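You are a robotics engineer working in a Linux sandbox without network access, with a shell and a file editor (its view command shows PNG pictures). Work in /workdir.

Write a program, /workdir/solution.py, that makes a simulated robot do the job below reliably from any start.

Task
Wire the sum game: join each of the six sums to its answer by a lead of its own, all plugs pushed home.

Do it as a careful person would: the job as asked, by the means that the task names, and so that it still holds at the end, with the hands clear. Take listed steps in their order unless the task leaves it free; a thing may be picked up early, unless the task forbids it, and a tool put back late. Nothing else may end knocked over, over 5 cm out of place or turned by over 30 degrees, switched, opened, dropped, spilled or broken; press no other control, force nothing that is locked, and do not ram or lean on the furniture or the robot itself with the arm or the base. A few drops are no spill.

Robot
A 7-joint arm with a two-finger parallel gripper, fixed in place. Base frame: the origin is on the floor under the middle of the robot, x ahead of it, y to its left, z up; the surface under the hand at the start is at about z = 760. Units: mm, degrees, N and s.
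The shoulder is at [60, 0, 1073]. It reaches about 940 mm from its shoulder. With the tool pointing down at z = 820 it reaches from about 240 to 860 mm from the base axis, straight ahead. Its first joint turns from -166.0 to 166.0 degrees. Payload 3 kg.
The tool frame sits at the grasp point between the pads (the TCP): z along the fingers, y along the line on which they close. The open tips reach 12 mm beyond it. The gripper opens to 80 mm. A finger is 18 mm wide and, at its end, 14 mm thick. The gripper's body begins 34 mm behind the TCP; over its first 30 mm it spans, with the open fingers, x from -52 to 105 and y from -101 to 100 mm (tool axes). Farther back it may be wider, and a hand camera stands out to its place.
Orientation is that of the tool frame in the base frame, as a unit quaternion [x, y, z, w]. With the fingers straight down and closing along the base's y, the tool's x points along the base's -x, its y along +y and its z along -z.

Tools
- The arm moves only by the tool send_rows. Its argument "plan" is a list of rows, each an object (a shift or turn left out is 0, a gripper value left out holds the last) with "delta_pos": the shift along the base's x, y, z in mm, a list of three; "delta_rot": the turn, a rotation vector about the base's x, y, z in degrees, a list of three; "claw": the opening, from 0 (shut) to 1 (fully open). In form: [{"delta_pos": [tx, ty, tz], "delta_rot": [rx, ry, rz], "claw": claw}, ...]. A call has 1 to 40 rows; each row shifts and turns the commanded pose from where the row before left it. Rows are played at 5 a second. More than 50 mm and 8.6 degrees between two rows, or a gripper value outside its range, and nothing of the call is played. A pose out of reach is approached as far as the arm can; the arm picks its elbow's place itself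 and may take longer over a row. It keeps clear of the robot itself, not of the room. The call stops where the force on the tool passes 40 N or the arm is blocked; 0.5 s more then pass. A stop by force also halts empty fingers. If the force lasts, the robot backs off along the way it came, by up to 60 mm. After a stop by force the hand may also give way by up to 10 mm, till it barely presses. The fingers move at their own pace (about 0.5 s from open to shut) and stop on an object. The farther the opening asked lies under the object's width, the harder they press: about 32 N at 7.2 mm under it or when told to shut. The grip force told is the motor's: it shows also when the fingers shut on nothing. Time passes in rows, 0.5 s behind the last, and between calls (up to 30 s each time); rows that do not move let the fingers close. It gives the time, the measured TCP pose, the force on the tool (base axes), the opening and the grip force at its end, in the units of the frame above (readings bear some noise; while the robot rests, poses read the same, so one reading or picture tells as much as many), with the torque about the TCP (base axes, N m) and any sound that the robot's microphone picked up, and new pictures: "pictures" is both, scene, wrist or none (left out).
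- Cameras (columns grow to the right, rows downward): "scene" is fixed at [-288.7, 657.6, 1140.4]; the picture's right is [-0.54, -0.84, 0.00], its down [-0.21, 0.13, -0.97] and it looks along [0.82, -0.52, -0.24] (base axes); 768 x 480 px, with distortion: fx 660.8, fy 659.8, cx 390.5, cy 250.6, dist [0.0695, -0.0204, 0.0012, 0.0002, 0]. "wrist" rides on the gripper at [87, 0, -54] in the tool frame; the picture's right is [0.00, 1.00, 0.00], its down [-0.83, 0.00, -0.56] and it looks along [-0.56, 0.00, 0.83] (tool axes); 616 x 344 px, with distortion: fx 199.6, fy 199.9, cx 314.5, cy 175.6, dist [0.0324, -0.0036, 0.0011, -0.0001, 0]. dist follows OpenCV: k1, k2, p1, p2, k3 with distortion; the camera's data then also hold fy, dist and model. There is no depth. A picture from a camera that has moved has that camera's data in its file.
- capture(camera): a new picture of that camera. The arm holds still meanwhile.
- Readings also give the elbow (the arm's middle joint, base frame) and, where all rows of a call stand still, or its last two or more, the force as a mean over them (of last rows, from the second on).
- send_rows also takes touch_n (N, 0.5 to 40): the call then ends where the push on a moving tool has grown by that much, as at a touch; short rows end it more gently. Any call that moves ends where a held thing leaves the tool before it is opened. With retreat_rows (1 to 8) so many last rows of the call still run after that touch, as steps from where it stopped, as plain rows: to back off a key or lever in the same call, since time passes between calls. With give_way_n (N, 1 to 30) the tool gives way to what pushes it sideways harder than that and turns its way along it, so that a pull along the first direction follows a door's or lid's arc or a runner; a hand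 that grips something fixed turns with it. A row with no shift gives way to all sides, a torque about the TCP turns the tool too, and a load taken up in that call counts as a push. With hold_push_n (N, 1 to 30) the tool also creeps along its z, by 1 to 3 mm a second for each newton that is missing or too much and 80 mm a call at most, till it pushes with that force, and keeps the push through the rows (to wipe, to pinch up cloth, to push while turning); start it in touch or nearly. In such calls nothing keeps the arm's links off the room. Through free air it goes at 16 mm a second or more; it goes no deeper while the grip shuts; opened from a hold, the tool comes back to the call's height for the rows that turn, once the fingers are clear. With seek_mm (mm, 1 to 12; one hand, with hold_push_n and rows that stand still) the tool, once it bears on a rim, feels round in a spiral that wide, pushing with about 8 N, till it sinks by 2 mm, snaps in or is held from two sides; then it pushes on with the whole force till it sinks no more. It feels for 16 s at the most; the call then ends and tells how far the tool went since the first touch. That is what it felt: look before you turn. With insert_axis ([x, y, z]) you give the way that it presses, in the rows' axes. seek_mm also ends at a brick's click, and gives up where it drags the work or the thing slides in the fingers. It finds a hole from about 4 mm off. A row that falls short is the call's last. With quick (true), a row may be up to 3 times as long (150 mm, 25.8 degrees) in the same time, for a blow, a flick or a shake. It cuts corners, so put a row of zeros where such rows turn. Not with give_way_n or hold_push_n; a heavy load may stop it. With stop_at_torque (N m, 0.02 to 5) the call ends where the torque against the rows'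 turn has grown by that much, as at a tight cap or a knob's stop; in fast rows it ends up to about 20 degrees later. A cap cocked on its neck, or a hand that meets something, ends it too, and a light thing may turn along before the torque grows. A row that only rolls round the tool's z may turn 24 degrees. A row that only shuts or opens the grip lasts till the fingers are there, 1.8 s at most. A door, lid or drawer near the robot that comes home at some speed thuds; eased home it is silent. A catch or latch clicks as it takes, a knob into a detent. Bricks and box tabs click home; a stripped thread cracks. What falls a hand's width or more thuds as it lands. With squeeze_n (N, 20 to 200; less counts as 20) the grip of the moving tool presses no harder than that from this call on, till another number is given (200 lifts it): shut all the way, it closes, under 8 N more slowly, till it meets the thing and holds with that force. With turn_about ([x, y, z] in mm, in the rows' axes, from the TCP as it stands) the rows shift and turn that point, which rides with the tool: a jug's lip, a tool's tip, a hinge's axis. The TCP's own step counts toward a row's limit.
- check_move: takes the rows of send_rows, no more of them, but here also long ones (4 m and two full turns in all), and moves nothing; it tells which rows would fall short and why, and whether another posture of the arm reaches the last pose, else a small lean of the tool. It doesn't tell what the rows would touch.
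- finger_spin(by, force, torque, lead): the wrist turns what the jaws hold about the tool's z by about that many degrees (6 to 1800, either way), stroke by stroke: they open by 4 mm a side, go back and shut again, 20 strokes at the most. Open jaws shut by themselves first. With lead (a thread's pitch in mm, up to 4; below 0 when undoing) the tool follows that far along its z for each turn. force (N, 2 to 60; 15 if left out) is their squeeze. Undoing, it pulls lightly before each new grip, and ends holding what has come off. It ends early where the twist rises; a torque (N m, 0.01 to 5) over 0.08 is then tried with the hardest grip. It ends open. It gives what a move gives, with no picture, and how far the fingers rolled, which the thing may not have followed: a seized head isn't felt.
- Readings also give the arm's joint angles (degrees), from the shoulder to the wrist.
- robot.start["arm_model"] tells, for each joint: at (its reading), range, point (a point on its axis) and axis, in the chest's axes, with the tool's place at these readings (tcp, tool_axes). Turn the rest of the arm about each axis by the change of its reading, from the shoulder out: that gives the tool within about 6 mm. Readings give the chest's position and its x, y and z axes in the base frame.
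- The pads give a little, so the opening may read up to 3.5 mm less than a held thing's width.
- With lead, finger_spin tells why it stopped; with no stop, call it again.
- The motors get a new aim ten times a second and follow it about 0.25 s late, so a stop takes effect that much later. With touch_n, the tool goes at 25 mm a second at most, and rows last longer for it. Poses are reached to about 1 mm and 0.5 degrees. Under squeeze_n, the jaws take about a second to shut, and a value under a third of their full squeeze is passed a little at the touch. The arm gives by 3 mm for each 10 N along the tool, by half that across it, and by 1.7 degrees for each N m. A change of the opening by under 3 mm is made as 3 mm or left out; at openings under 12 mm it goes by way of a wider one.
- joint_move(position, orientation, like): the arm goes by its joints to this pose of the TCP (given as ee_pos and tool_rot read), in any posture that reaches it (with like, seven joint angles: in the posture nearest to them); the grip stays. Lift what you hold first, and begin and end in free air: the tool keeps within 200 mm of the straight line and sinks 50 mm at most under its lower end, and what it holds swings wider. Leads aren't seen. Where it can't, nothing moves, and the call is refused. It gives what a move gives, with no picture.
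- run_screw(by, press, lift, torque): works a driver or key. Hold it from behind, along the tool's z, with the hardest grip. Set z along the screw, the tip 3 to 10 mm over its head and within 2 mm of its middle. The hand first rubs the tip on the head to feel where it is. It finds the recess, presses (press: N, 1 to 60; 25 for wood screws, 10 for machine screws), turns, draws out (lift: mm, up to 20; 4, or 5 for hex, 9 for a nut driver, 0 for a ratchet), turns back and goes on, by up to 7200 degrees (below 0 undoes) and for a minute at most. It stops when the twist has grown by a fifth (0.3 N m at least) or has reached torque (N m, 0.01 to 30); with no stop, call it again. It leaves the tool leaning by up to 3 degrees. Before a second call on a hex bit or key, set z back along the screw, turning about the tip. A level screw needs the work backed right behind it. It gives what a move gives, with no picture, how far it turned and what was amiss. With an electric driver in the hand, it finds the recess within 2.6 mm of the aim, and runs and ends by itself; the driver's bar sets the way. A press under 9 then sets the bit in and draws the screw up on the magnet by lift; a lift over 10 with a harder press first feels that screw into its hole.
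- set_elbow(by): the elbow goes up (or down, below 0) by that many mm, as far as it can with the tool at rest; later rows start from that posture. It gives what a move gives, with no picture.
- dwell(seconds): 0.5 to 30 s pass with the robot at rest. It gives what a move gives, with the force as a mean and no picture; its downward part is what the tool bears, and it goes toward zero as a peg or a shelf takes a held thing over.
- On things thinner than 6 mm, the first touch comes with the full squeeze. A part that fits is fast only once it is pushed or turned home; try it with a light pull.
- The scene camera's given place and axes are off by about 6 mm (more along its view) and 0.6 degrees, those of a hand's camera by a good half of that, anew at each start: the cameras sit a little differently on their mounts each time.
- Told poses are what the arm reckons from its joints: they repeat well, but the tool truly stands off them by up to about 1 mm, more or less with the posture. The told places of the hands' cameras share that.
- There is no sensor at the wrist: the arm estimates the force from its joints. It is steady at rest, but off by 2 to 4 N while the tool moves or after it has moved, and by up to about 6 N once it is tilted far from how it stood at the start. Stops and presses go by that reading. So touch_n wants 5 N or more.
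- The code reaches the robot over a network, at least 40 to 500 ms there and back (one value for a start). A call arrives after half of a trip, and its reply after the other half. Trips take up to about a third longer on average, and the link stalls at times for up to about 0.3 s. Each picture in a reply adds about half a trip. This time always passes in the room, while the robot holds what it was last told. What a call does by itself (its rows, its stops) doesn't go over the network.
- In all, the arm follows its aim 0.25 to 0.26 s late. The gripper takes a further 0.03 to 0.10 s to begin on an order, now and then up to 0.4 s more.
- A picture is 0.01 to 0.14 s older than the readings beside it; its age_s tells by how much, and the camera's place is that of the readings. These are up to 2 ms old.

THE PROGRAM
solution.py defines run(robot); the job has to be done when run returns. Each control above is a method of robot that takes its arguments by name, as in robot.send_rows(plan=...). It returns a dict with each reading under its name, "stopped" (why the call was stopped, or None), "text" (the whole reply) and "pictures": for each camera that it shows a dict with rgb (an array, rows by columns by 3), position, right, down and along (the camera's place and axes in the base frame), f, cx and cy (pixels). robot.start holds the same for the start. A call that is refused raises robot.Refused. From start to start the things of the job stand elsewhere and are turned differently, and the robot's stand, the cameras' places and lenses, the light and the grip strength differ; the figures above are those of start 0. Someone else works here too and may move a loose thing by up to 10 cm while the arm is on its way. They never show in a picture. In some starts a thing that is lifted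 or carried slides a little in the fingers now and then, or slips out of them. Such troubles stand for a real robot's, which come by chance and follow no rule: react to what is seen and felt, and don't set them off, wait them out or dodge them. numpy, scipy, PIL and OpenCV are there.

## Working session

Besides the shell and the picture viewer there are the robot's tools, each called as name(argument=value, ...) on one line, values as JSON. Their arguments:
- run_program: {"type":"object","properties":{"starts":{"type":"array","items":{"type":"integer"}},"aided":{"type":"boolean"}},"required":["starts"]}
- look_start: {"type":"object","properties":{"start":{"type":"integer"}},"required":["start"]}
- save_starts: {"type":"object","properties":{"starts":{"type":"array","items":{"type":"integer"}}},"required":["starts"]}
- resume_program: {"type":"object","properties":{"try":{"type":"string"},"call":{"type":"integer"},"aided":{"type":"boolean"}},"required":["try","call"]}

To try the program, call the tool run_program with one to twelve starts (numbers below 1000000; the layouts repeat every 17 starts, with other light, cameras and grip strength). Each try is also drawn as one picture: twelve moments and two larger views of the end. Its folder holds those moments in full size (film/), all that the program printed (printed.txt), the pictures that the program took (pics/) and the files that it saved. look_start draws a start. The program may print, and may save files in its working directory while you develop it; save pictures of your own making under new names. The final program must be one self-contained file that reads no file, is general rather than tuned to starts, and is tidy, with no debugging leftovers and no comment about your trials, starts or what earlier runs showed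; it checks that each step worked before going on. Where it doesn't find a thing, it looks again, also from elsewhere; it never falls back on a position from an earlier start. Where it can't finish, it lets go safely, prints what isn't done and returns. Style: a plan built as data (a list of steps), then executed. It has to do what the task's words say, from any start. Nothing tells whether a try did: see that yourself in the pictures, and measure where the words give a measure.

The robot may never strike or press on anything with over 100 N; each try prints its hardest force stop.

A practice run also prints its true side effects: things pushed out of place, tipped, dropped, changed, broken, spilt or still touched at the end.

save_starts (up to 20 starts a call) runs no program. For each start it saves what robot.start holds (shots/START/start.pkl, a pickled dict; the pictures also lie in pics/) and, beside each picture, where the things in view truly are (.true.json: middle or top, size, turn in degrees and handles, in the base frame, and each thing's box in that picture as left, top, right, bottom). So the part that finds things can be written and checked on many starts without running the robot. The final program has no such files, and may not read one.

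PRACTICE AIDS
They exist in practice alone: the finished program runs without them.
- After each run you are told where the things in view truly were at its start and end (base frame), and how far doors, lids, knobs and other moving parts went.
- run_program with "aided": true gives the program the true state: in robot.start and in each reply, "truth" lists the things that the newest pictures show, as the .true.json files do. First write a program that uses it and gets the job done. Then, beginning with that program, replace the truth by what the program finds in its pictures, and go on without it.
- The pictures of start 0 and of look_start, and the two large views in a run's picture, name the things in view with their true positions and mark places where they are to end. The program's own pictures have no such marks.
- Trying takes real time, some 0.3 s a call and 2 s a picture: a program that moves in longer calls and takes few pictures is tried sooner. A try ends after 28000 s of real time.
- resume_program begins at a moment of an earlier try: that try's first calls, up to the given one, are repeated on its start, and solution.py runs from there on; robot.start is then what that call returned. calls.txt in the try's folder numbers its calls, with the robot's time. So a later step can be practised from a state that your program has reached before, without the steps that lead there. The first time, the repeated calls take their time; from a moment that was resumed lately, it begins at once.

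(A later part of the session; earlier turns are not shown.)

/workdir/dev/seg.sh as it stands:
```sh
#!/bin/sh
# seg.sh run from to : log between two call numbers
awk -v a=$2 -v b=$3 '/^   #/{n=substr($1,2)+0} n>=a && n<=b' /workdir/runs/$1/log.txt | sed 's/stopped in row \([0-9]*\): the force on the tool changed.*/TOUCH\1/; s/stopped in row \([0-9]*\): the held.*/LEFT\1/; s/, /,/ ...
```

```bash
cd /workdir && dev/seg.sh 017_start22 378 424 100 | sed 's/ n[0-9]* / /' | awk 'NR%1==0' | cut -c1-80; dev/seg.sh 017_start30 246 300 100 | sed 's/ n[0-9]* / /' | cut -c1-80
```

```text
 #378 dz-1.2 p[635.3,368.1,842.4] F[-2.5,0.1,13.2] w10.7 
 #379 dz6.6 p[635.5,368.2,842.4] F[-2.0,1.0,2.4] w10.7 
 > PUSH 12.0 0.4
 > seat True
 #380 dz0.0 p[635.5,368.2,842.6] F[-2.0,0.8,1.7] w14.5 
== press [Lead5[-0.4 0.6],0] #380
 #381 dz8.6 p[635.9,368.0,850.3] F[-1.7,-0.7,-0.3] w14.5 
 #382 dz0.0 p[636.1,367.9,850.2] F[-1.9,-0.6,0.0] w6.1 sq20 
 #383 dz-3.5 p[636.1,367.9,850.2] F[-3.0,-1.1,2.4] w6.1 LEFT1
 #384 dz-3.5 p[636.1,368.2,850.2] F[-1.7,-0.7,6.8] w6.1 
 #385 dz-3.5 p[635.9,368.2,850.1] F[-1.5,0.2,10.6] w6.1 
 #386 dz-3.5 p[635.5,368.2,845.8] F[-0.7,-0.1,10.8] w6.1 
 #387 dz-3.5 p[635.6,368.3,845.8] F[-4.4,-3.3,18.1] w6.1 
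 #388 dz-3.5 p[635.6,368.2,845.7] F[-4.8,-2.9,22.9] w6.1 
 #389 dz-3.5 p[634.4,366.2,834.8] F[-2.7,0.5,10.8] w11.0 
 #390 dz5.6 p[634.9,366.7,834.9] F[-7.3,-0.9,4.4] w11.0 
 > PUSH 32.0 -7.2
 #391 dz0.0 p[634.9,366.7,835.1] F[-3.6,2.5,1.2] w15.1 
 #392 dz16.2 p[636.2,368.3,850.6] F[-1.8,1.4,-1.8] w15.1 
 #393 dz0.0 p[636.2,368.3,850.5] F[-2.2,1.4,-1.5] w6.4 sq20 
 #394 dz-3.5 p[635.3,367.8,848.0] F[-1.7,3.8,2.5] w5.5 
 #395 dz-3.5 p[635.6,368.3,847.9] F[-1.6,2.6,9.0] w5.5 
 #396 dz-3.5 p[635.5,368.2,847.9] F[-2.8,2.2,15.9] w5.2 
 #397 dz-3.5 p[635.5,368.1,847.9] F[-4.6,1.1,20.9] w5.2 
 #398 dz-3.5 p[635.2,367.9,847.6] F[-1.3,2.5,25.9] w5.5 
 #399 dz-1.9 p[635.4,368.0,846.8] F[-1.3,2.9,27.1] w5.8 
 #400 dz-1.4 p[635.4,368.0,845.4] F[-1.6,3.0,28.8] w6.1 
 #401 dz15.4 p[634.9,367.2,843.0] F[-3.2,2.2,3.3] w7.5 stopped in row 1: the for
 > PUSH 32.0 3.4
 #402 dz0.0 p[634.9,367.2,842.9] F[-1.8,3.7,-0.9] w14.8 
 #403 dz8.0 p[635.5,368.1,849.4] F[-1.0,2.8,0.2] w14.8 
 #404 dz0.0 p[635.6,368.4,849.4] F[-0.6,2.7,0.7] w6.4 sq20 
 #405 dz-3.5 p[636.1,368.8,848.2] F[-1.7,1.3,6.3] w5.5 
 #406 dz-3.5 p[636.0,368.7,848.1] F[-2.3,1.6,11.9] w5.5 
 #407 dz-3.5 p[636.0,368.8,848.1] F[-3.1,-0.6,17.2] w5.5 
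 #408 dz-3.5 p[635.9,368.8,848.1] F[-4.0,-0.8,23.7] w5.5 
 #409 dz-3.5 p[635.8,368.9,847.0] F[-3.2,0.1,26.8] w5.8 
 #410 dz-2.5 p[636.0,369.0,840.3] F[-1.0,3.4,-0.8] w11.0 stopped in row 2: the f
 #411 dz-3.5 p[635.1,367.9,840.4] F[-1.1,4.2,4.0] w10.7 
 #412 dz-3.5 p[635.1,368.3,840.0] F[-1.0,3.3,8.7] w10.7 
 #413 dz-3.5 p[635.2,368.2,837.1] F[-2.2,3.1,11.7] w11.0 
 #414 dz7.3 p[635.3,368.4,837.0] F[-1.3,3.0,1.0] w11.0 
 > PUSH 32.0 -4.9
 #415 dz0.0 p[635.3,368.3,837.1] F[-2.0,2.7,0.8] w14.8 
== tug [Lead5[-0.4 0.6],0,Pose(position=array([635.8,368.3,836. ]),heading=np.fl
 #416 dz-1.1 p[635.3,368.4,836.4] F[-2.0,2.4,1.7] w14.8 to10 
 #417 dz0.0 p[635.3,368.4,836.4] F[-2.1,2.5,1.3] w10.7 sq200 
 #418 dz2.5 p[635.2,368.4,836.4] F[-1.1,3.3,-3.6] w10.7 
 #419 dz-2.1 p[635.3,368.4,836.4] F[-2.6,2.2,1.1] w10.7 
 #420 dz0.0 p[635.7,368.4,836.1] F[-2.4,2.2,1.3] w14.5 
 #421 dz54.6 p[635.7,368.2,890.7] F[-0.5,1.8,2.0] w14.5 
== pick [Lead5[-0.4 0.6]] #421
 #422 dz61.8 p[521.6,559.5,952.5] F[-2.1,1.2,1.9] w80.0 
 #424 pic v042
 > loose_plugs [Plug([-99.6 331.2] z-29.5 h142 s0.83)]
 > find [Plug([-99.6 331.2] z-29.5 h142 s0.83),Grip(tilt=45,turn=0)]
 #246 dz6.9 p[298.6,611.2,844.4] F[-1.3,-2.5,2.0] w10.6 
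 > PUSH 12.0 2.3
 #247 dz-3.0 p[298.9,612.3,844.3] F[-3.3,-2.6,6.4] w10.6 
 #248 dz3.4 p[298.6,611.5,844.8] F[-2.4,-1.1,1.1] w10.6 
 #249 dz-3.5 p[298.6,611.5,844.8] F[-3.0,-2.2,7.4] w10.6 
 #250 dz-2.4 p[298.5,611.1,844.3] F[-0.7,-0.6,10.5] w10.6 
 #251 dz-1.1 p[298.7,611.2,843.9] F[-3.0,-1.0,12.8] w10.6 
 #252 dz6.6 p[298.7,611.3,844.4] F[-2.3,-2.1,2.1] w10.6 
 > PUSH 12.0 2.3
 > seat True
 #253 dz0.0 p[298.7,611.0,844.1] F[-1.3,-2.2,-0.1] w14.6 
== press [Lead3[ 1.1 -0. ],6] #253
 #254 dz8.0 p[298.6,611.3,851.7] F[-2.4,-2.3,-0.9] w14.6 
 #255 dz0.0 p[299.0,611.2,852.0] F[-2.5,-2.5,1.6] w6.2 sq20 
 #256 dz-3.5 p[299.5,610.1,851.6] F[0.3,-4.5,7.4] w6.4 
 #257 dz-3.5 p[301.0,609.4,850.5] F[1.2,-6.3,10.5] w6.4 
 #258 dz-3.5 p[298.9,609.0,840.9] F[-2.6,-0.5,0.0] w6.2 LEFT2
 #259 dz-3.5 p[298.9,610.4,836.7] F[-1.1,-2.2,0.0] w6.2 
 #260 dz-0.7 p[298.5,611.3,836.3] F[-0.9,-0.8,-0.7] w6.2 
 > PUSH 32.0 -4.9
 #261 dz0.0 p[298.9,611.1,836.7] F[-0.5,-1.0,-0.7] w15.4 
 #262 dz15.2 p[298.6,611.2,852.1] F[-1.9,-2.4,-0.1] w15.4 
 #263 dz0.0 p[298.7,611.2,851.9] F[-1.8,-2.4,-0.1] w6.0 sq20 
 #264 dz-3.5 p[298.3,609.9,848.3] F[-0.8,-1.7,-0.4] w6.0 
 #265 dz-3.5 p[298.1,610.0,844.6] F[-0.8,-2.4,-0.5] w6.0 
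 #266 dz-3.5 p[298.4,610.0,841.0] F[-1.7,-2.2,0.5] w6.0 
 #267 dz-3.5 p[298.6,609.7,837.4] F[-0.6,-1.6,0.6] w6.2 
 #268 dz-0.6 p[298.7,610.7,836.4] F[0.2,-2.5,1.0] w6.2 
 > PUSH 32.0 -4.2
 #269 dz0.0 p[298.7,610.7,836.4] F[0.1,-2.2,0.6] w15.2 
 #270 dz14.5 p[297.9,611.2,850.6] F[-1.6,-2.4,-1.8] w15.2 
 #271 dz0.0 p[297.9,611.3,850.7] F[-1.5,-2.5,-2.0] w5.3 sq20 
 #272 dz-3.5 p[298.0,611.1,847.4] F[-1.8,-1.5,-0.6] w5.3 
 #273 dz-3.5 p[298.1,611.0,843.6] F[-2.0,-2.9,-0.4] w5.3 
 #274 dz-3.5 p[298.2,611.1,840.2] F[-1.7,-2.6,0.7] w5.6 
 #275 dz-3.5 p[298.2,611.0,836.8] F[-1.4,-2.5,0.0] w5.5 
 #276 dz-0.5 p[298.3,611.0,836.8] F[-1.5,-2.4,-0.1] w5.5 
 > PUSH 32.0 -4.8
 #277 dz0.0 p[298.0,610.8,835.7] F[-0.7,-1.8,-1.2] w15.5 
== tug [Lead3[ 1.1 -0. ],6,Pose(position=array([298.6,611.1,835.6]),heading=np.f
 #278 dz-1.2 p[299.1,610.8,834.7] F[-0.5,-2.6,-0.4] w15.5 to10 
 #279 dz0.0 p[299.2,610.8,834.7] F[-0.3,-2.5,-0.6] w4.8 sq200 
 #280 dz2.5 p[299.4,610.9,837.6] F[-1.6,-2.1,0.5] w4.8 
!! the first plug for 2*6=12: the plug does not go home
== recover [Lead3[ 1.1 -0. ],6] #280
 #281 dz30.0 p[299.0,610.8,867.5] F[-1.0,-1.8,0.7] w4.8 
== put_down [Lead3[ 1.1 -0. ],6] #281
 > free_spot Plug([-76.4 333.3] z-29.5 h135 s0.00)
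 #282 dz-53.9 p[132.1,724.6,822.0] F[-9.1,-1.2,17.0] w5.3 
!! putting the plug down: the arm fell short of a pose
 #283 dz30.0 p[136.8,722.3,843.6] F[0.1,-2.9,-1.1] w5.3 
!! putting the plug down: the arm fell short of a pose
 #284 dz0.0 p[136.7,722.3,843.2] F[-2.0,-1.2,0.1] w15.4 
 #285 dz101.4 p[137.0,721.7,945.3] F[-1.9,-2.2,-0.6] w15.4 
== pick [Lead3[ 1.1 -0. ]] #285
 #286 dz5.6 p[119.5,704.1,951.1] F[-2.2,-3.6,-0.5] w80.0 
 #288 pic v028
 > loose_plugs [Plug([-102.9 313.9] z-29.5 h123 s0.84),Plug([-35.8 308.2] z-29.5
 > find [Plug([-102.9 313.9] z-29.5 h123 s0.84),Grip(tilt=40,turn=0)]
 #289 dz-106.8 p[130.7,684.9,843.7] F[-0.7,-3.2,0.2] w24.2 
 #291 pic v029
 > loose_plugs [Plug([-102.9 314.5] z-29.5 h123 s0.89)]
 #292 dz-51.8 p[129.7,684.8,792.1] F[-1.3,-1.7,-0.9] w24.2 
 #293 dz-2.0 p[129.7,685.8,790.3] F[-0.4,-1.8,0.6] w24.2 
 #294 dz-9.2 p[130.2,685.7,783.6] F[-0.9,-2.4,4.9] w24.4 to7 
 #295 dz0.0 p[130.4,685.5,783.6] F[-3.0,-4.6,7.2] w10.6 sq20 
 #296 dz50.0 p[130.4,684.9,830.4] F[0.0,-2.0,-1.3] w10.6 
 > pick True
== stand_up [Lead3[ 1.1 -0. ],6] #296
 #297 dz83.9 p[256.6,628.3,915.5] F[-1.1,-1.3,0.8] w10.6 
 #299 pic v030 red plug [ 6.8 -0.2 15.8] tilt 69
 > fit_held Held([14.3 0.1 23.3] a49.7 s0.97)
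 > follow_box 0.66
 #300 dz-60.1 p[239.0,646.1,854.6] F[-1.4,-1.3,0.1] w10.6 
```

```bash
cd /workdir && ls && ls src dev && wc -l src/*.py && cat src/a_core.py
```

```text
__pycache__
dev
pics
runs
shots
solution.py
src
start0
v
dev:
_state.py
build.sh
cal0.py
crop.py
e1.py
e10.py
e11.py
e12.py
e13.py
e2.py
e3.py
e4.py
e5.py
e6.py
e7.py
e8.py
e9.py
first2.py
first4.py
hooks.py
lg.sh
lib0.py
mk_state.py
off.py
pr.sh
seg.sh
src_016
sum.py
sweep.py
t1.py
t2.py
t3.py
t4.py
t5.py
t6.py
t_spot.py
tile.py
vis.py
x1.py
x2.py
x3.py

src:
a_core.py
b_box.py
c_read.py
d_plugs.py
e_bench.py
f_work.py
g_run.py
  362 src/a_core.py
  155 src/b_box.py
   58 src/c_read.py
  192 src/d_plugs.py
  158 src/e_bench.py
  405 src/f_work.py
   92 src/g_run.py
 1422 total
"""Wire the sum game: read the sums, then join each one to its answer by a lead.

A plug lies flat but has to go in upright. It is taken by its rear with the hand
leaning, stood up in the fingers by stroking its pin along an end wall of the box,
felt into its socket and pressed home on its shoulder. Units: mm, degrees, N.
"""
import contextlib
import itertools
import operator
import re
from dataclasses import dataclass, field

import cv2
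import numpy as np
from scipy import ndimage
from scipy.optimize import least_squares
from scipy.spatial import ConvexHull
from scipy.spatial.transform import Rotation

UP = np.array([0.0, 0.0, 1.0])
TABLE_Z = 760.0

# The box, in its own frame: x towards the sums, y along the rows to the left.
BOX_HALF = np.array([74.0, 153.0])
BOX_HEIGHT = 35.5
SUMS, ANSWERS = range(6), range(6, 13)
SOCKETS = np.array([(22.0, 49.0 * (2.5 - i)) for i in range(6)]
                   + [(-22.0, 42.0 * (3 - i)) for i in range(7)])
LABELS = SOCKETS + [(31.0 if i in SUMS else -31.0, 0.0) for i in range(13)]
DISC_RADIUS = 8.0
MAT_HALF = np.array([124.0, 415.0])

# A lead: pin, body and strain relief of each plug, and the cord between them.
PIN, BODY, RELIEF, BODY_RADIUS = 14.0, 25.0, 10.0, 6.0
CORD = 330.0

# The hand, in the tool frame.
FINGERTIP, PAD_HALF = 12.0, 9.0
WRIST_BACK, WRIST_REACH = 210.0, 782.0
SHOULDER = np.array([60.0, 0.0, 1073.0])
FULL_OPENING = 80.0


class Trouble(Exception):
    """A step did not work out; it may be tried again."""


def unit(vector):
    vector = np.asarray(vector, float)
    return vector / np.linalg.norm(vector)


def level(heading):
    """The horizontal unit vector of a heading."""
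    return np.array([np.cos(np.radians(heading)), np.sin(np.radians(heading)), 0.0])


def heading_of(vector):
    return float(np.degrees(np.arctan2(vector[1], vector[0])))


def wrap(angle):
    return (angle + 180.0) % 360.0 - 180.0


def tool_axes(heading, tilt):
    """Tool axes with the camera towards a heading; a positive tilt lifts the camera side."""
    ahead, sin, cos = level(heading), np.sin(np.radians(tilt)), np.cos(np.radians(tilt))
    x, z = ahead * cos + UP * sin, ahead * sin - UP * cos
    return np.column_stack([x, np.cross(z, x), z])


@dataclass
class Pose:
    """A place of the TCP, with the heading of the camera side and the hand's tilt."""
    position: np.ndarray
    heading: float
    tilt: float = 0.0

    @property
    def axes(self):
        return tool_axes(self.heading, self.tilt)

    @property
    def wrist(self):
        return self.position - WRIST_BACK * self.axes[:, 2]

    @property
    def roll(self):
        """About what the last joint reads in this pose."""
        return wrap(heading_of(self.wrist - SHOULDER) + 225.0 - self.heading) - 45.0

    @property
    def unwound_heading(self):
        """The heading, counted in such a way that turning to it stays within the last joint's range."""
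        return heading_of(self.wrist - SHOULDER) + 180.0 - self.roll

    @property
    def feasible(self):
        """Within reach and within the last joint's range, and with the wrist not stretched straight."""
        outward = self.wrist - SHOULDER
        lean = self.tilt * np.cos(np.radians(self.heading - heading_of(outward)))
        return np.linalg.norm(outward) < WRIST_REACH and -195.0 < self.roll < 108.0 and lean < 16.0

    def shifted(self, shift):
        return Pose(self.position + shift, self.heading, self.tilt)


@dataclass
class Frame:
    """A level frame: its origin and the heading of its x axis."""
    origin: np.ndarray
    heading: float

    @property
    def axes(self):
        return np.array([level(self.heading), level(self.heading + 90.0)])

    def world(self, xy, height=0.0):
        return self.origin + np.asarray(xy, float) @ self.axes + height * UP

    def local(self, point):
        return (np.asarray(point, float) - self.origin) @ self.axes.T

    def lifted(self, height):
        return Frame(self.origin + height * UP, self.heading)


def fit_frame(local, world):
    """The level frame that best carries points of its own onto world points."""
    a, b = local - local.mean(0), (world - world.mean(0))[:, :2]
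    heading = np.degrees(np.arctan2(np.sum(a[:, 0] * b[:, 1] - a[:, 1] * b[:, 0]), np.sum(a * b)))
    turned = Frame(np.zeros(3), heading)
    return Frame(world.mean(0) - turned.world(local.mean(0)), heading)


class View:
    """A wrist picture with its camera. `mount` corrects the told camera pose: a shift and a turn."""

    def __init__(self, picture, reading, mount):
        self.picture = picture
        self.rgb = picture["rgb"]
        self.tcp = np.array(reading["ee_pos"], float)
        self.tool = Rotation.from_quat(reading["tool_rot"]).as_matrix()
        self.opening = reading["grip_width"]
        self.remount(mount)

    def remount(self, mount):
        told = np.column_stack([self.picture[axis] for axis in ("right", "down", "along")])
        self.position = np.asarray(self.picture["position"], float) + told @ mount[:3]
        self.axes = told @ Rotation.from_rotvec(np.radians(mount[3:6])).as_matrix()

    def project(self, points):
        """Pixels of world points; far outside the picture for points out of view."""
        x, y, z = np.moveaxis((np.asarray(points, float) - self.position) @ self.axes, -1, 0)
        z = np.maximum(z, 0.3 * np.hypot(x, y) + 1e-6)
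        x, y = x / z, y / z
        k1, k2, p1, p2, k3 = self.picture["dist"]
        r2 = x * x + y * y
        bend = np.minimum(r2, 4.0)
        gain = 1 + bend * (k1 + bend * (k2 + bend * k3))
        u = x * gain + 2 * p1 * x * y + p2 * (r2 + 2 * x * x)
        v = y * gain + p1 * (r2 + 2 * y * y) + 2 * p2 * x * y
        return np.stack([self.picture["cx"] + self.picture["f"] * u,
                         self.picture["cy"] + self.picture["fy"] * v], -1)

    def from_tool(self, points):
        return self.tcp + np.asarray(points, float) @ self.tool.T

    def clear(self):
        """1 where the picture is not covered by the fingers."""
        mask = np.ones(self.rgb.shape[:2], np.float32)
        gap = self.opening / 2
        tip = list(itertools.product((-11, 11), (gap - 1, gap + 17), (-10, 14)))
        root = list(itertools.product((-12, 14), (gap + 8, gap + 36), (-36, -22)))
        for side, part in itertools.product((-1, 1), (tip, tip[::2] + root)):
            corners = self.project(self.from_tool(np.array(part) * (1, side, 1)))
            cv2.fillConvexPoly(mask, cv2.convexHull(corners.astype(np.int32)), 0.0)
        return mask

    def sample(self, image, points):
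        """An image's values at a grid of world points; 0 out of view."""
        pixels = self.project(points).astype(np.float32)
        return cv2.remap(image.astype(np.float32), pixels[..., 0], pixels[..., 1], cv2.INTER_LINEAR)


class Sheet:
    """A grid of points on a level frame, laid out like a map: x up, y to the left."""

    def __init__(self, frame, half, step, centre=(0.0, 0.0)):
        self.frame, self.step = frame, step
        count = np.round(np.asarray(half, float) / step).astype(int)
        self.corner = np.asarray(centre, float) + count * step
        self.shape = tuple(2 * count + 1)
        self.xy = self.local(np.stack(np.indices(self.shape), -1))
        self.points = frame.world(self.xy)

    def local(self, cells):
        return self.corner - np.asarray(cells, float) * self.step

    def cells(self, xy):
        return (self.corner - np.asarray(xy, float)) / self.step


class Arm:
    """Moves the hand through poses and keeps the latest readings."""

    def __init__(self, robot):
        self.robot = robot
        self.reading = robot.start
        self.aim = self.pose
        self.mount = np.zeros(6)

    @property
    def position(self):
        return np.array(self.reading["ee_pos"], float)

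    @property
    def axes(self):
        return Rotation.from_quat(self.reading["tool_rot"]).as_matrix()

    @property
    def pose(self):
        x, y, z = self.axes.T
        return Pose(self.position, heading_of(np.cross(UP, y)) + 0.0, float(np.degrees(np.arctan2(x[2], -z[2]))))

    @property
    def opening(self):
        return self.reading["grip_width"]

    @property
    def force(self):
        return np.array(self.reading["contact_force"], float)

    @property
    def lag(self):
        """How far the hand stays above its aim. It gives by about 1 mm for each 3 N that it bears."""
        return self.position[2] - self.aim.position[2]

    def rows(self, poses, step):
        """Rows that lead through the poses, at most `step` mm each."""
        rows, last, axes = [], self.aim, self.aim.axes
        if Rotation.from_matrix(axes @ self.axes.T).magnitude() > np.radians(2.0):
            axes = self.axes
        for pose in poses:
            shift = pose.position - last.position
            turn, lean = pose.unwound_heading - last.unwound_heading, pose.tilt - last.tilt
            count = int(np.ceil(max(np.linalg.norm(shift) / step, np.hypot(turn, lean) / 8.0, 1e-6)))
            for part in np.arange(1, count + 1) / count:
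                following = tool_axes(last.heading + part * turn, last.tilt + part * lean)
                rotation = np.degrees(Rotation.from_matrix(following @ axes.T).as_rotvec())
                rotation *= min(1.0, 8.5 / (np.linalg.norm(rotation) + 1e-9))
                rows.append({"delta_pos": (shift / count).tolist(), "delta_rot": rotation.tolist()})
                axes = Rotation.from_rotvec(np.radians(rotation)).as_matrix() @ axes
            last = pose
        return rows

    def send(self, rows, **options):
        """Plays rows; True if nothing stopped them."""
        try:
            self.reading = self.robot.send_rows(plan=rows, **options)
        except self.robot.Refused as refusal:
            self.aim = self.pose
            raise Trouble(f"a move was refused: {refusal}") from refusal
        if self.reading["stopped"]:
            self.aim = self.pose
        return not self.reading["stopped"]

    def move(self, *poses, step=35.0, opening=None, **options):
        """Goes through the poses; True if it was not stopped on the way."""
        rows = self.rows(poses, step)
        if opening is not None:
            rows[0]["claw"] = opening / FULL_OPENING
        if not all(self.send(rows[first:first + 40], **options) for first in range(0, len(rows), 40)):
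            return False
        self.aim = poses[-1]
        return True

    def go(self, *poses, **options):
        """Goes through the poses in free air."""
        if not self.move(*poses, **options):
            raise Trouble(f"the arm was stopped: {self.reading['stopped']}")
        error = self.position - poses[-1].position
        self.aim = self.aim.shifted(0.5 * error)
        if np.linalg.norm(error) > 6.0:
            self.aim = self.pose
            raise Trouble("the arm fell short of a pose")

    def travel(self, goal, height, **options):
        """Goes to a goal by way of a height; wide turns are made with the hand upright."""
        start = self.aim
        first = start.shifted(UP * max(height - start.position[2], 0.0))
        last = goal.shifted(UP * max(height - goal.position[2], 0.0))
        poses = [first]
        if abs(goal.unwound_heading - start.unwound_heading) > 60.0:
            way = last.position - first.position
            poses += [Pose(first.position + 0.2 * way, start.heading, min(start.tilt, 10.0)),
                      Pose(first.position + 0.8 * way, goal.heading, min(goal.tilt, 10.0))]
        self.go(*poses, last, goal, **options)

    def lower(self, depth, force, step=1.5):
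        """Lowers the hand till it meets a force; True if it did."""
        return not self.move(self.aim.shifted(-UP * depth), step=step, touch_n=force)

    def settle(self, pose):
        """Goes to a pose nearby, and corrects what it is off to the side."""
        for _ in range(3):
            self.go(pose, step=6.0)
            if np.linalg.norm((self.position - pose.position)[:2]) < 0.35:
                break

    def sink(self, depth):
        """Lowers the aim, whatever the hand bears on."""
        self.move(self.aim.shifted(-UP * depth), step=2.0)

    def touch(self, depth):
        """Lowers the hand by single millimetres till it bears lightly on something; True if it does."""
        for _ in range(depth):
            if self.lag < 1.6:
                self.sink(1.0)
        return self.lag >= 1.6

    def push(self, force, floor, slant=0.2):
        """Pushes straight down till it bears a force or reaches a floor, then eases off; returns the height reached.

        The loaded arm creeps away from its base, which would jam a pin; `slant` and the felt side force undo that.
        """
        start, idle, aside = self.aim, self.force, np.zeros(3)
        inward = -unit(start.position * (1, 1, 0))
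        for _ in range(14):
            load = self.force - idle
            if load[2] > force - 2.0 or self.position[2] < floor:
                break
            lag = self.lag + min((force - load[2]) / 2.4, 3.5)
            aside += 0.08 * load * (1, 1, 0)
            self.move(start.shifted(aside + inward * slant * lag + UP * (self.position[2] - start.position[2] - lag)),
                      step=2.0)
        height = self.position[2]
        self.move(start.shifted(UP * (height - start.position[2])), step=2.5)
        return height

    def lift(self, height, **options):
        self.go(self.aim.shifted(UP * height), step=12.0, **options)

    def grip(self, opening, **options):
        self.send([{"claw": opening / FULL_OPENING}, {}], **options)

    def look(self):
        self.reading = self.robot.dwell(seconds=0.5)
        picture = self.robot.capture(camera="wrist")["pictures"]["wrist"]
        return View(picture, self.reading, self.mount)


def viewpoint(target, heading, distance, tilt=25.0):
    """A pose within reach whose camera looks at a point from a distance, well clear of the fingers."""
    in_tool = np.array([87.0, 0.0, -54.0]) + distance * unit([-0.42, 0.0, 0.91])
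    for lean in np.arange(tilt, -11.0, -5.0):
        pose = Pose(np.asarray(target, float) - tool_axes(heading, lean) @ in_tool, heading, lean)
        if pose.feasible:
            return pose
    outward = pose.wrist - SHOULDER
    return pose.shifted(unit(outward) * min(WRIST_REACH - np.linalg.norm(outward), 0.0))
```

```bash
cd /workdir && cat src/f_work.py
```

```text
# ---------------------------------------------------------------- the steps

TRAVEL = 110.0
GENTLE, FIRM, PRESS = 20, 200, 32.0
LOOSE_OPENING, PRESS_OPENING = 15.0, 6.0
BOX_VIEWS = (((0, 110), 85, 150, 0), ((0, 85), 30, 165, 28), ((0, 0), 0, 160, 30), ((0, 0), 0, 260, 10),
             ((0, -85), -30, 165, 28), ((0, -110), -75, 150, 0))


class Worker:
    """The steps of the job. Each one checks its result and raises Trouble if it is not as it should be."""

    def __init__(self, robot):
        self.arm = Arm(robot)
        self.bench = None
        self.grip = None
        self.held = None
        self.sightings = []

    @property
    def top_z(self):
        return self.bench.box.origin[2] if self.bench else TABLE_Z + 45

    # ---- looking

    def travel(self, goal, height=TRAVEL, **options):
        self.arm.travel(goal, self.top_z + height, **options)

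    def look_at(self, target, heading, distance, tilt=25.0):
        self.travel(viewpoint(target, heading, distance, tilt), opening=None if self.held else FULL_OPENING)
        return self.arm.look()

    def look_out(self):
        """A first frame of the box, from high up, and the view that shows it."""
        top, guess = self.top_z, spot_box(self.arm.look(), self.top_z)
        bearing = heading_of(guess.origin if guess else self.arm.position)
        for turn in (0, -30, 30, -60, 60):
            self.travel(Pose(level(bearing + turn) * 570 + UP * (top + 235), bearing + turn + 180, 20))
            view = self.arm.look()
            box = spot_box(view, top)
            discs = find_discs(view, box) if box else {}
            if len(discs) >= 8:
                return fit_frame(SOCKETS[list(discs)], np.array(list(discs.values()))), view
        raise Trouble("the box is not to be seen")

    def survey(self):
        """Finds the box, the mat and the leads, and returns the sums with their sockets."""
        self.bench = None
        box, overview = self.look_out()
        views = [self.look_at(box.world(xy), box.heading + 180 + turn, distance, tilt)
                 for xy, turn, distance, tilt in BOX_VIEWS]
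        for _ in range(2):
            self.arm.mount, box, error = calibrate(views, box)
        if error > 0.8:
            raise Trouble("the views of the box do not agree")
        top = map_top(views, box)
        pairs = read_pairs(top, box)
        overview.remount(self.arm.mount)
        ends = [self.look_at(box.world((-30, side * 265), -BOX_HEIGHT), box.heading + 180 + side * 15, 280)
                for side in (-1, 1)]
        self.bench = Bench(box, top, *find_mat([overview, views[3]] + ends, box))
        for view, side in zip(ends, (-1, 1)):
            self.note_plugs(view, side)
            for plug in self.bench.lying:
                tint = tint_of_plug(view, self.bench.white, plug)
                if (self.bench.side_of(plug.front) == side and plug.score > 0.72
                        and all(np.linalg.norm(tint - lead.tint) > 0.3 for lead in self.bench.leads)):
                    self.bench.leads.append(Lead(tint, plug.front))
        if len(self.bench.leads) != len(pairs):
            raise Trouble(f"{len(self.bench.leads)} leads are seen for {len(pairs)} sums")
        return pairs

    def note_plugs(self, view, side):
        """Notes the plugs and cords that lie on one half of the mat."""
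        bench = self.bench
        sheet = Sheet(bench.mat.lifted(BODY_RADIUS), MAT_HALF / (1, 2) - 3, 1.5, (0, side * MAT_HALF[1] / 2))
        alike = likeness(view, bench.white) * (1 - box_outline(view, bench.box))
        bench.strewn = np.vstack([bench.strewn[bench.box.local(bench.strewn)[:, 1] * side < 0],
                                  sheet.points[view.sample(alike * view.clear(), sheet.points) > 0.6]])
        fits = [fit_lying(view, likeness(view, bench.white, tint_of_plug(view, bench.white, plug)), plug)
                for plug in spot_plugs(view, alike, sheet, 0.75)]
        bench.lying = [plug for plug in bench.lying if bench.side_of(plug.front) != side]
        bench.lying += [plug for plug in fits if plug.score > 0.65 and not bench.on_box(plug.at(BODY / 2), 12)]

    def follow_box(self, view):
        """Brings the box's frame up to date from a view, and from others if need be; returns how far it moved."""
        bench = self.bench
        box = track_box(view, bench.box, bench.top)
        for turn in (0, -40, 40):
            if box is None:
                view = self.look_at(bench.box.origin, bench.box.heading + 180 + turn, 230, 15)
                guesses = (bench.box, spot_box(view, bench.box.origin[2]))
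                box = next(filter(None, (track_box(view, guess, bench.top) for guess in guesses if guess)), None)
        if box is None:
            raise Trouble("the box is not to be seen")
        moved = np.linalg.norm(box.world(SOCKETS) - bench.box.world(SOCKETS), axis=1).max()
        bench.box = box
        return moved

    def loose_plugs(self, view, lead, centre, reach):
        """The lead's plugs that lie within reach of a point, on the mat or on the box."""
        bench, plugs = self.bench, []
        alike = likeness(view, bench.white, lead.tint)
        pixels = np.stack(np.indices(alike.shape)[::-1], -1).astype(float)
        for socket in lead.sockets:
            alike = alike * (1 - silhouette(view, Plug(bench.socket(socket), -UP), pixels))
        on_box = box_outline(view, bench.box)
        for frame, shown in ((bench.mat, 1 - on_box), (bench.box, on_box)):
            sheet = Sheet(frame.lifted(BODY_RADIUS), (reach, reach), 1.5, frame.local(centre))
            fits = [fit_lying(view, alike, plug) for plug in spot_plugs(view, alike * shown, sheet)]
            plugs += [plug for plug in fits if plug.score > 0.62 and bench.on_mat(plug.at(BODY / 2), 8.0)
                      and bench.on_box(plug.at(BODY / 2)) == (frame is bench.box)]
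        return sorted(plugs, key=lambda plug: -plug.score)[:2 - len(lead.sockets)]

    def find(self, lead):
        """The lead's loose plug that is easiest to take, and the grip for it."""
        bench = self.bench
        side = bench.side_of(lead.place)
        places = [(lead.place, 15 * side), (bench.mat.world((0, side * 250)), -45 * side), (bench.box.origin, 0),
                  (bench.mat.world((0, -side * 250)), -15 * side), (bench.mat.world((-100, 0)), 40)]
        for place, turn in places:
            view = self.look_at(place, bench.mat.heading + 180 + turn, 260)
            bench.box = track_box(view, bench.box, bench.top) or bench.box
            self.note_plugs(view, bench.side_of(place))
            choices = [(plug, bench.best_grip(plug)) for plug in self.loose_plugs(view, lead, place, 200)]
            choices = [(plug, grip) for plug, grip in choices if grip]
            if choices:
                return min(choices, key=lambda choice: GRIPS.index(choice[1]) + 0.01 * bench.mat.local(choice[0].front)[0])
        raise Trouble("no plug of the lead is seen where it can be taken")

    def see_held(self, view, lead):
        plug = fit_held(view, likeness(view, self.bench.white, lead.tint), self.held)
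        if self.arm.opening < 9.0 or plug.score < 0.5:
            raise Trouble("the plug is no longer held by its body")
        return plug

    def sight(self, view, lead):
        """Notes where the front of the plug that stands in the fingers shows, with no cord before it."""
        front = fit_rim(view, view.from_tool(self.see_held(view, lead).front))
        self.sightings = self.sightings[-1:] + [(front - view.tcp) @ view.tool]

    def inspect(self):
        """Looks at the box from three sides, and takes the sockets whose plugs have come out off their leads."""
        bench, empty = self.bench, set()
        for y, turn in ((-80, -55), (0, 0), (80, 55)):
            view = self.look_at(bench.box.world((0, y), BODY / 2), bench.box.heading + 180 + turn, 200)
            bench.box = track_box(view, bench.box, bench.top) or bench.box
            alike = np.max([likeness(view, bench.white, lead.tint) for lead in bench.leads], 0)
            empty |= {socket for socket in bench.filled if see_through(view, alike, bench.socket(socket)) > 0.65}
        for lead in bench.leads:
            lead.sockets = [socket for socket in lead.sockets if socket not in empty]

    # ---- handling

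    def take(self, lead, socket):
        """Takes a loose plug of the lead by its rear; one that lies badly for that is first moved."""
        for _ in range(4):
            if self.pick(lead):
                return
            self.put_down(lead, socket)
        raise Trouble("the plug does not come to lie well")

    def pick(self, lead):
        """Lifts a loose plug of the lead; True if it is held so that it can be stood up."""
        arm, bench = self.arm, self.bench
        plug, grip = self.find(lead)
        for _ in range(3):
            lead.place = plug.front
            self.travel(grip.pose(plug).shifted(UP * 60), opening=PICK_OPENING)
            near = self.loose_plugs(arm.look(), lead, plug.front, 70)
            if not near:
                raise Trouble("the plug is not where it was seen")
            before, plug = plug, min(near, key=lambda other: np.linalg.norm(other.front - plug.front))
            if np.linalg.norm(plug.front - before.front) < 15 and plug.axis @ before.axis > 0.9 and bench.allows(grip, plug):
                break
            grip = bench.best_grip(plug)
            if grip is None:
                raise Trouble("there is no room to take the plug")
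        else:
            raise Trouble("the plug does not lie still")
        pose = grip.pose(plug)
        arm.go(pose.shifted(UP * 40), pose.shifted(UP * 8), step=15.0)
        arm.go(pose.shifted(UP * 6))
        for _ in range(2):
            if arm.position[2] > pose.position[2] + 2.0:
                arm.lower(arm.position[2] - pose.position[2] + 3.0, 7.0)
        short = arm.position[2] - pose.position[2]
        arm.grip(0.0, squeeze_n=GENTLE)
        if arm.opening < 2.0:
            arm.grip(PICK_OPENING)
            bench.missed.append(pose)
            raise Trouble("the fingers did not get hold of the plug")
        aligned = Plug(plug.front, level(pose.heading + 180 * (abs(grip.turn) > 90)))
        self.grip, self.held = grip, aligned.in_tool(arm.position, arm.axes)
        self.held.front[1] = 0.0
        bench.lying = [other for other in bench.lying if other.distance(plug.at(BODY / 2)) > BODY_RADIUS]
        arm.lift(50.0)
        return grip.by_rear and short < 2.6 and 9.5 < arm.opening < 12.5

    def put_down(self, lead, socket):
        """Lays the held plug where it is easy to take again."""
        arm, bench = self.arm, self.bench
        grip = Grip(self.grip.tilt, 180 * (abs(self.grip.turn) > 90))
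        anchor = (lead.sockets + [socket])[0]
        spot = bench.free_spot(bench.side_of(bench.socket(anchor) if lead.sockets else arm.position), anchor, grip)
        self.travel(grip.pose(spot).shifted(UP * 30))
        arm.lower(30.0, 7.0, step=3.0)
        arm.grip(PICK_OPENING)
        self.held, lead.place = None, spot.front
        arm.lift(50.0)

    def stand_up(self, lead, socket):
        """Strokes the pin along an end wall of the box, so that the plug swings in line with the fingers."""
        arm, bench = self.arm, self.bench
        side = bench.side_of(arm.position)
        for _ in range(3):
            wall, heading = bench.wall(side)
            self.travel(Pose(wall + UP * TRAVEL - level(heading) * 10, heading, 20.0))
            view = arm.look()
            seen = self.see_held(view, lead)
            if self.follow_box(view) < 15.0:
                break
        wall, heading = bench.wall(side)
        ahead, pivot = level(heading), pad_exit(self.grip.tilt)
        length = np.linalg.norm(seen.at(-PIN) - pivot) - 1.5

        def pose(done, back=0.0):
            slope = np.radians(self.grip.tilt + (90 - self.grip.tilt) * done)
            out = 2 + length * np.cos(slope) + back - 2 * done
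            height = -20 + 14 * done + length * np.sin(slope) - 1.3 * back / np.tan(slope)
            return Pose(wall - ahead * out + UP * height - tool_axes(heading, 0) @ pivot, heading)

        self.travel(pose(0, 4).shifted(UP * 45 - ahead * 5))
        arm.go(pose(0, 4), step=8.0)
        arm.move(*[pose(done) for done in np.linspace(0, 1, 13)], step=2.0, squeeze_n=GENTLE)
        arm.go(arm.aim.shifted(-ahead * 6), step=3.0, squeeze_n=FIRM)
        self.held = Plug(STANDING.front + (0, 0, length - 30), STANDING.axis)
        arm.lift(40.0)
        lead.place, self.sightings = wall - ahead * 40, []
        self.sight(arm.look(), lead)
        if abs(self.sightings[0][2] - STANDING.front[2]) > 9.0:
            raise Trouble("the plug did not stand up")

    def lay_out(self, lead, socket):
        """Lifts the lead till its other plug hangs free, and lays that one down on the way to the socket."""
        if lead.sockets:
            return
        arm, bench = self.arm, self.bench
        heading = arm.aim.heading
        foot = bench.mat.world((-89, bench.side_of(arm.position) * 340))
        start, end = foot + level(heading) * 35, bench.socket(socket) - UP * BOX_HEIGHT
        arm.go(arm.aim.shifted(UP * 40), Pose(start + UP * 350, heading), step=20.0)
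        arm.robot.dwell(seconds=1.0)
        arc = ((0, 310), (45, 270), (100, 220), (150, 170), (180, 146))
        arm.go(*[Pose(start + unit(end - start) * way + UP * height, heading) for way, height in arc], step=15.0)
        lead.place = foot + unit(end - foot) * 40
        bench.lying.append(Plug(lead.place + UP * BODY_RADIUS, unit(foot - end)))

    def over(self, point, heading):
        """The pose that brings the tip of the held plug to a point."""
        return Pose(point - tool_axes(heading, 0) @ self.held.at(-PIN), heading)

    @property
    def tip(self):
        return self.held.from_tool(self.arm.position, self.arm.axes).at(-PIN)

    def insert(self, lead, socket):
        """Feels the pin into a socket and pushes it in as far as it goes with ease."""
        arm, bench = self.arm, self.bench
        heading, misses = bench.approach(socket, arm.aim.heading), []
        for _ in range(5):
            self.travel(Pose(bench.beside(socket, heading) + UP * TRAVEL, heading))
            view = arm.look()
            self.sight(view, lead)
            if self.follow_box(view) > 8.0:
                continue
            hole = Frame(self.gauge(socket, heading), heading)
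            if self.probe(hole, misses) and self.seat(hole):
                arm.grip(LOOSE_OPENING)
                self.held = None
                lead.sockets.append(socket)
                return
        raise Trouble("the pin does not find the hole")

    def gauge(self, socket, heading):
        """Sets the pin on the top beside a socket to learn how the plug sits in the hand; returns the hole's place.

        Of the last three sightings of the plug, one that disagrees with the others is left out.
        """
        arm, bench = self.arm, self.bench
        longest = max(front[2] for front in self.sightings)
        self.travel(Pose(bench.beside(socket, heading) + UP * (longest + PIN + 7.0) + level(heading) * 3.5, heading))
        arm.sink(3.0)
        if not arm.touch(20):
            raise Trouble("the pin did not meet the box")
        view = arm.look()
        bench.box = track_box(view, bench.box, bench.top) or bench.box
        hole = bench.socket(socket)
        eye, length = (view.position - view.tcp) @ view.tool, view.tcp[2] - hole[2] - PIN
        fronts = [eye + (front - eye) * (length - eye[2]) / (front[2] - eye[2]) for front in self.sightings]
        fronts = np.array(fronts + [(fit_rim(view, view.from_tool(fronts[-1])) - view.tcp) @ view.tool])
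        gaps = np.linalg.norm(fronts[:, None] - fronts, axis=-1)
        front = fronts[gaps[gaps.sum(1).argmin()] < 1.8].mean(0)
        self.held = Plug(front, unit((front - PIVOT) * (1, 0, 1)))
        arm.lift(arm.lag + 2.0)
        if abs(self.held.axis[0]) > np.sin(np.radians(12.0)):
            raise Trouble("the plug does not stand straight in the fingers")
        disc = fit_disc(view, hole)
        return disc if disc is not None and np.linalg.norm(disc - hole) < 1.5 else hole

    def probe(self, hole, misses):
        """Dips the pin at the likeliest places round the origin of `hole`; True once it sinks in."""
        arm = self.arm
        for _ in range(5):
            arm.settle(self.over(hole.world(next_probe(misses), 2.0), hole.heading))
            arm.sink(4.5)
            if self.tip[2] < hole.origin[2] - 1.1:
                return True
            misses.append(hole.local(self.tip))
            arm.lift(4.5)
        return False

    def seat(self, hole):
        """Rights a plug whose tip is in the hole and works it in; True if it is in, else it is lifted out."""
        arm, tip = self.arm, self.tip
        length = np.linalg.norm((self.held.front - PIVOT)[::2])
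        self.held = Plug(PIVOT + (0.0, self.held.front[1], length), STANDING.axis)
        arm.move(self.over(tip, hole.heading).shifted(-UP), step=1.5)
        flush = self.over(hole.origin, hole.heading).position[2]
        for sway in (2.0, 4.0, 0.0):
            depth = flush - arm.push(12.0, flush - PIN - 3.0)
            if depth > 6.5 or not sway:
                break
            loop = [level(hole.heading) * np.cos(turn) + level(hole.heading + 90) * np.sin(turn) * 0.4
                    for turn in np.arange(12) * np.pi / 4]
            arm.move(*[arm.aim.shifted(sway * way - UP * 3.0) for way in loop + [np.zeros(3)]])
            arm.sink(-arm.lag)
        if 4.5 < depth < PIN + 3.0:
            return True
        arm.lift(depth + 3.0)
        return False

    def press(self, lead, socket):
        """Closes the fingers round the strain relief of the plug just seated, and presses it home on its shoulder."""
        arm, bench = self.arm, self.bench
        home = bench.socket(socket)[2] + BODY + FINGERTIP
        above = arm.aim.shifted(UP * max(home + 9.0 - arm.aim.position[2], 8.0))
        for slant in (0.2, 0.3, 0.1):
            arm.go(above, step=4.0)
            arm.grip(PRESS_OPENING, squeeze_n=GENTLE)
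            gap = arm.push(PRESS, home - 4.0, slant) - home
            arm.grip(LOOSE_OPENING)
            if abs(gap) < 1.8:
                break
        else:
            self.tug(lead, socket, above.shifted(UP * (home + max(gap, 0.0) - 6.0 - above.position[2])))
        arm.go(above.shifted(UP * 40), step=12.0)

    def tug(self, lead, socket, pose):
        """Tries with a light pull whether a plug is fast in its socket; one that is not is drawn out."""
        arm = self.arm
        arm.move(pose, step=3.0, touch_n=10.0)
        arm.grip(0.0, squeeze_n=FIRM)
        arm.sink(-2.5)
        if arm.opening > 9.0 and arm.lag < -1.4:
            arm.sink(-arm.lag)
            arm.grip(LOOSE_OPENING)
            return
        lead.sockets.remove(socket)
        self.held = STANDING
        raise Trouble("the plug does not go home")

    # ---- getting out of trouble

    def recover(self, lead, socket):
        """Gets the hand clear and empty after a step has failed."""
        for _ in range(2):
            try:
                if self.held and self.arm.opening > 2.0:
                    self.arm.lift(30.0)
                    self.put_down(lead, socket)
                break
            except Trouble as trouble:
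                print(f"putting the plug down: {trouble}")
        self.withdraw()

    def withdraw(self):
        """Lets go, and raises the hand clear of the cords."""
        arm, self.held = self.arm, None
        with contextlib.suppress(Trouble):
            arm.aim = arm.pose
            arm.grip(max(arm.opening, LOOSE_OPENING))
            arm.move(arm.aim.shifted(UP * max(self.top_z + TRAVEL + 30.0 - arm.position[2], 0.0)), step=12.0)


def next_probe(misses):
    """Where the hole most likely is, given the places where the pin has missed it."""
    grid = np.stack(np.mgrid[-6:6.1:0.2, -6:6.1:0.2], -1)
    chance = (1 + np.sum((grid / (1.7, 0.8)) ** 2, -1)) ** -2.5
    for miss in misses:
        chance *= 1 - 0.95 * np.exp(-(np.linalg.norm(grid - miss, axis=-1) / 1.0) ** 4)
    chance = ndimage.gaussian_filter(chance, 2.5)
    return grid[np.unravel_index(chance.argmax(), chance.shape)]
```

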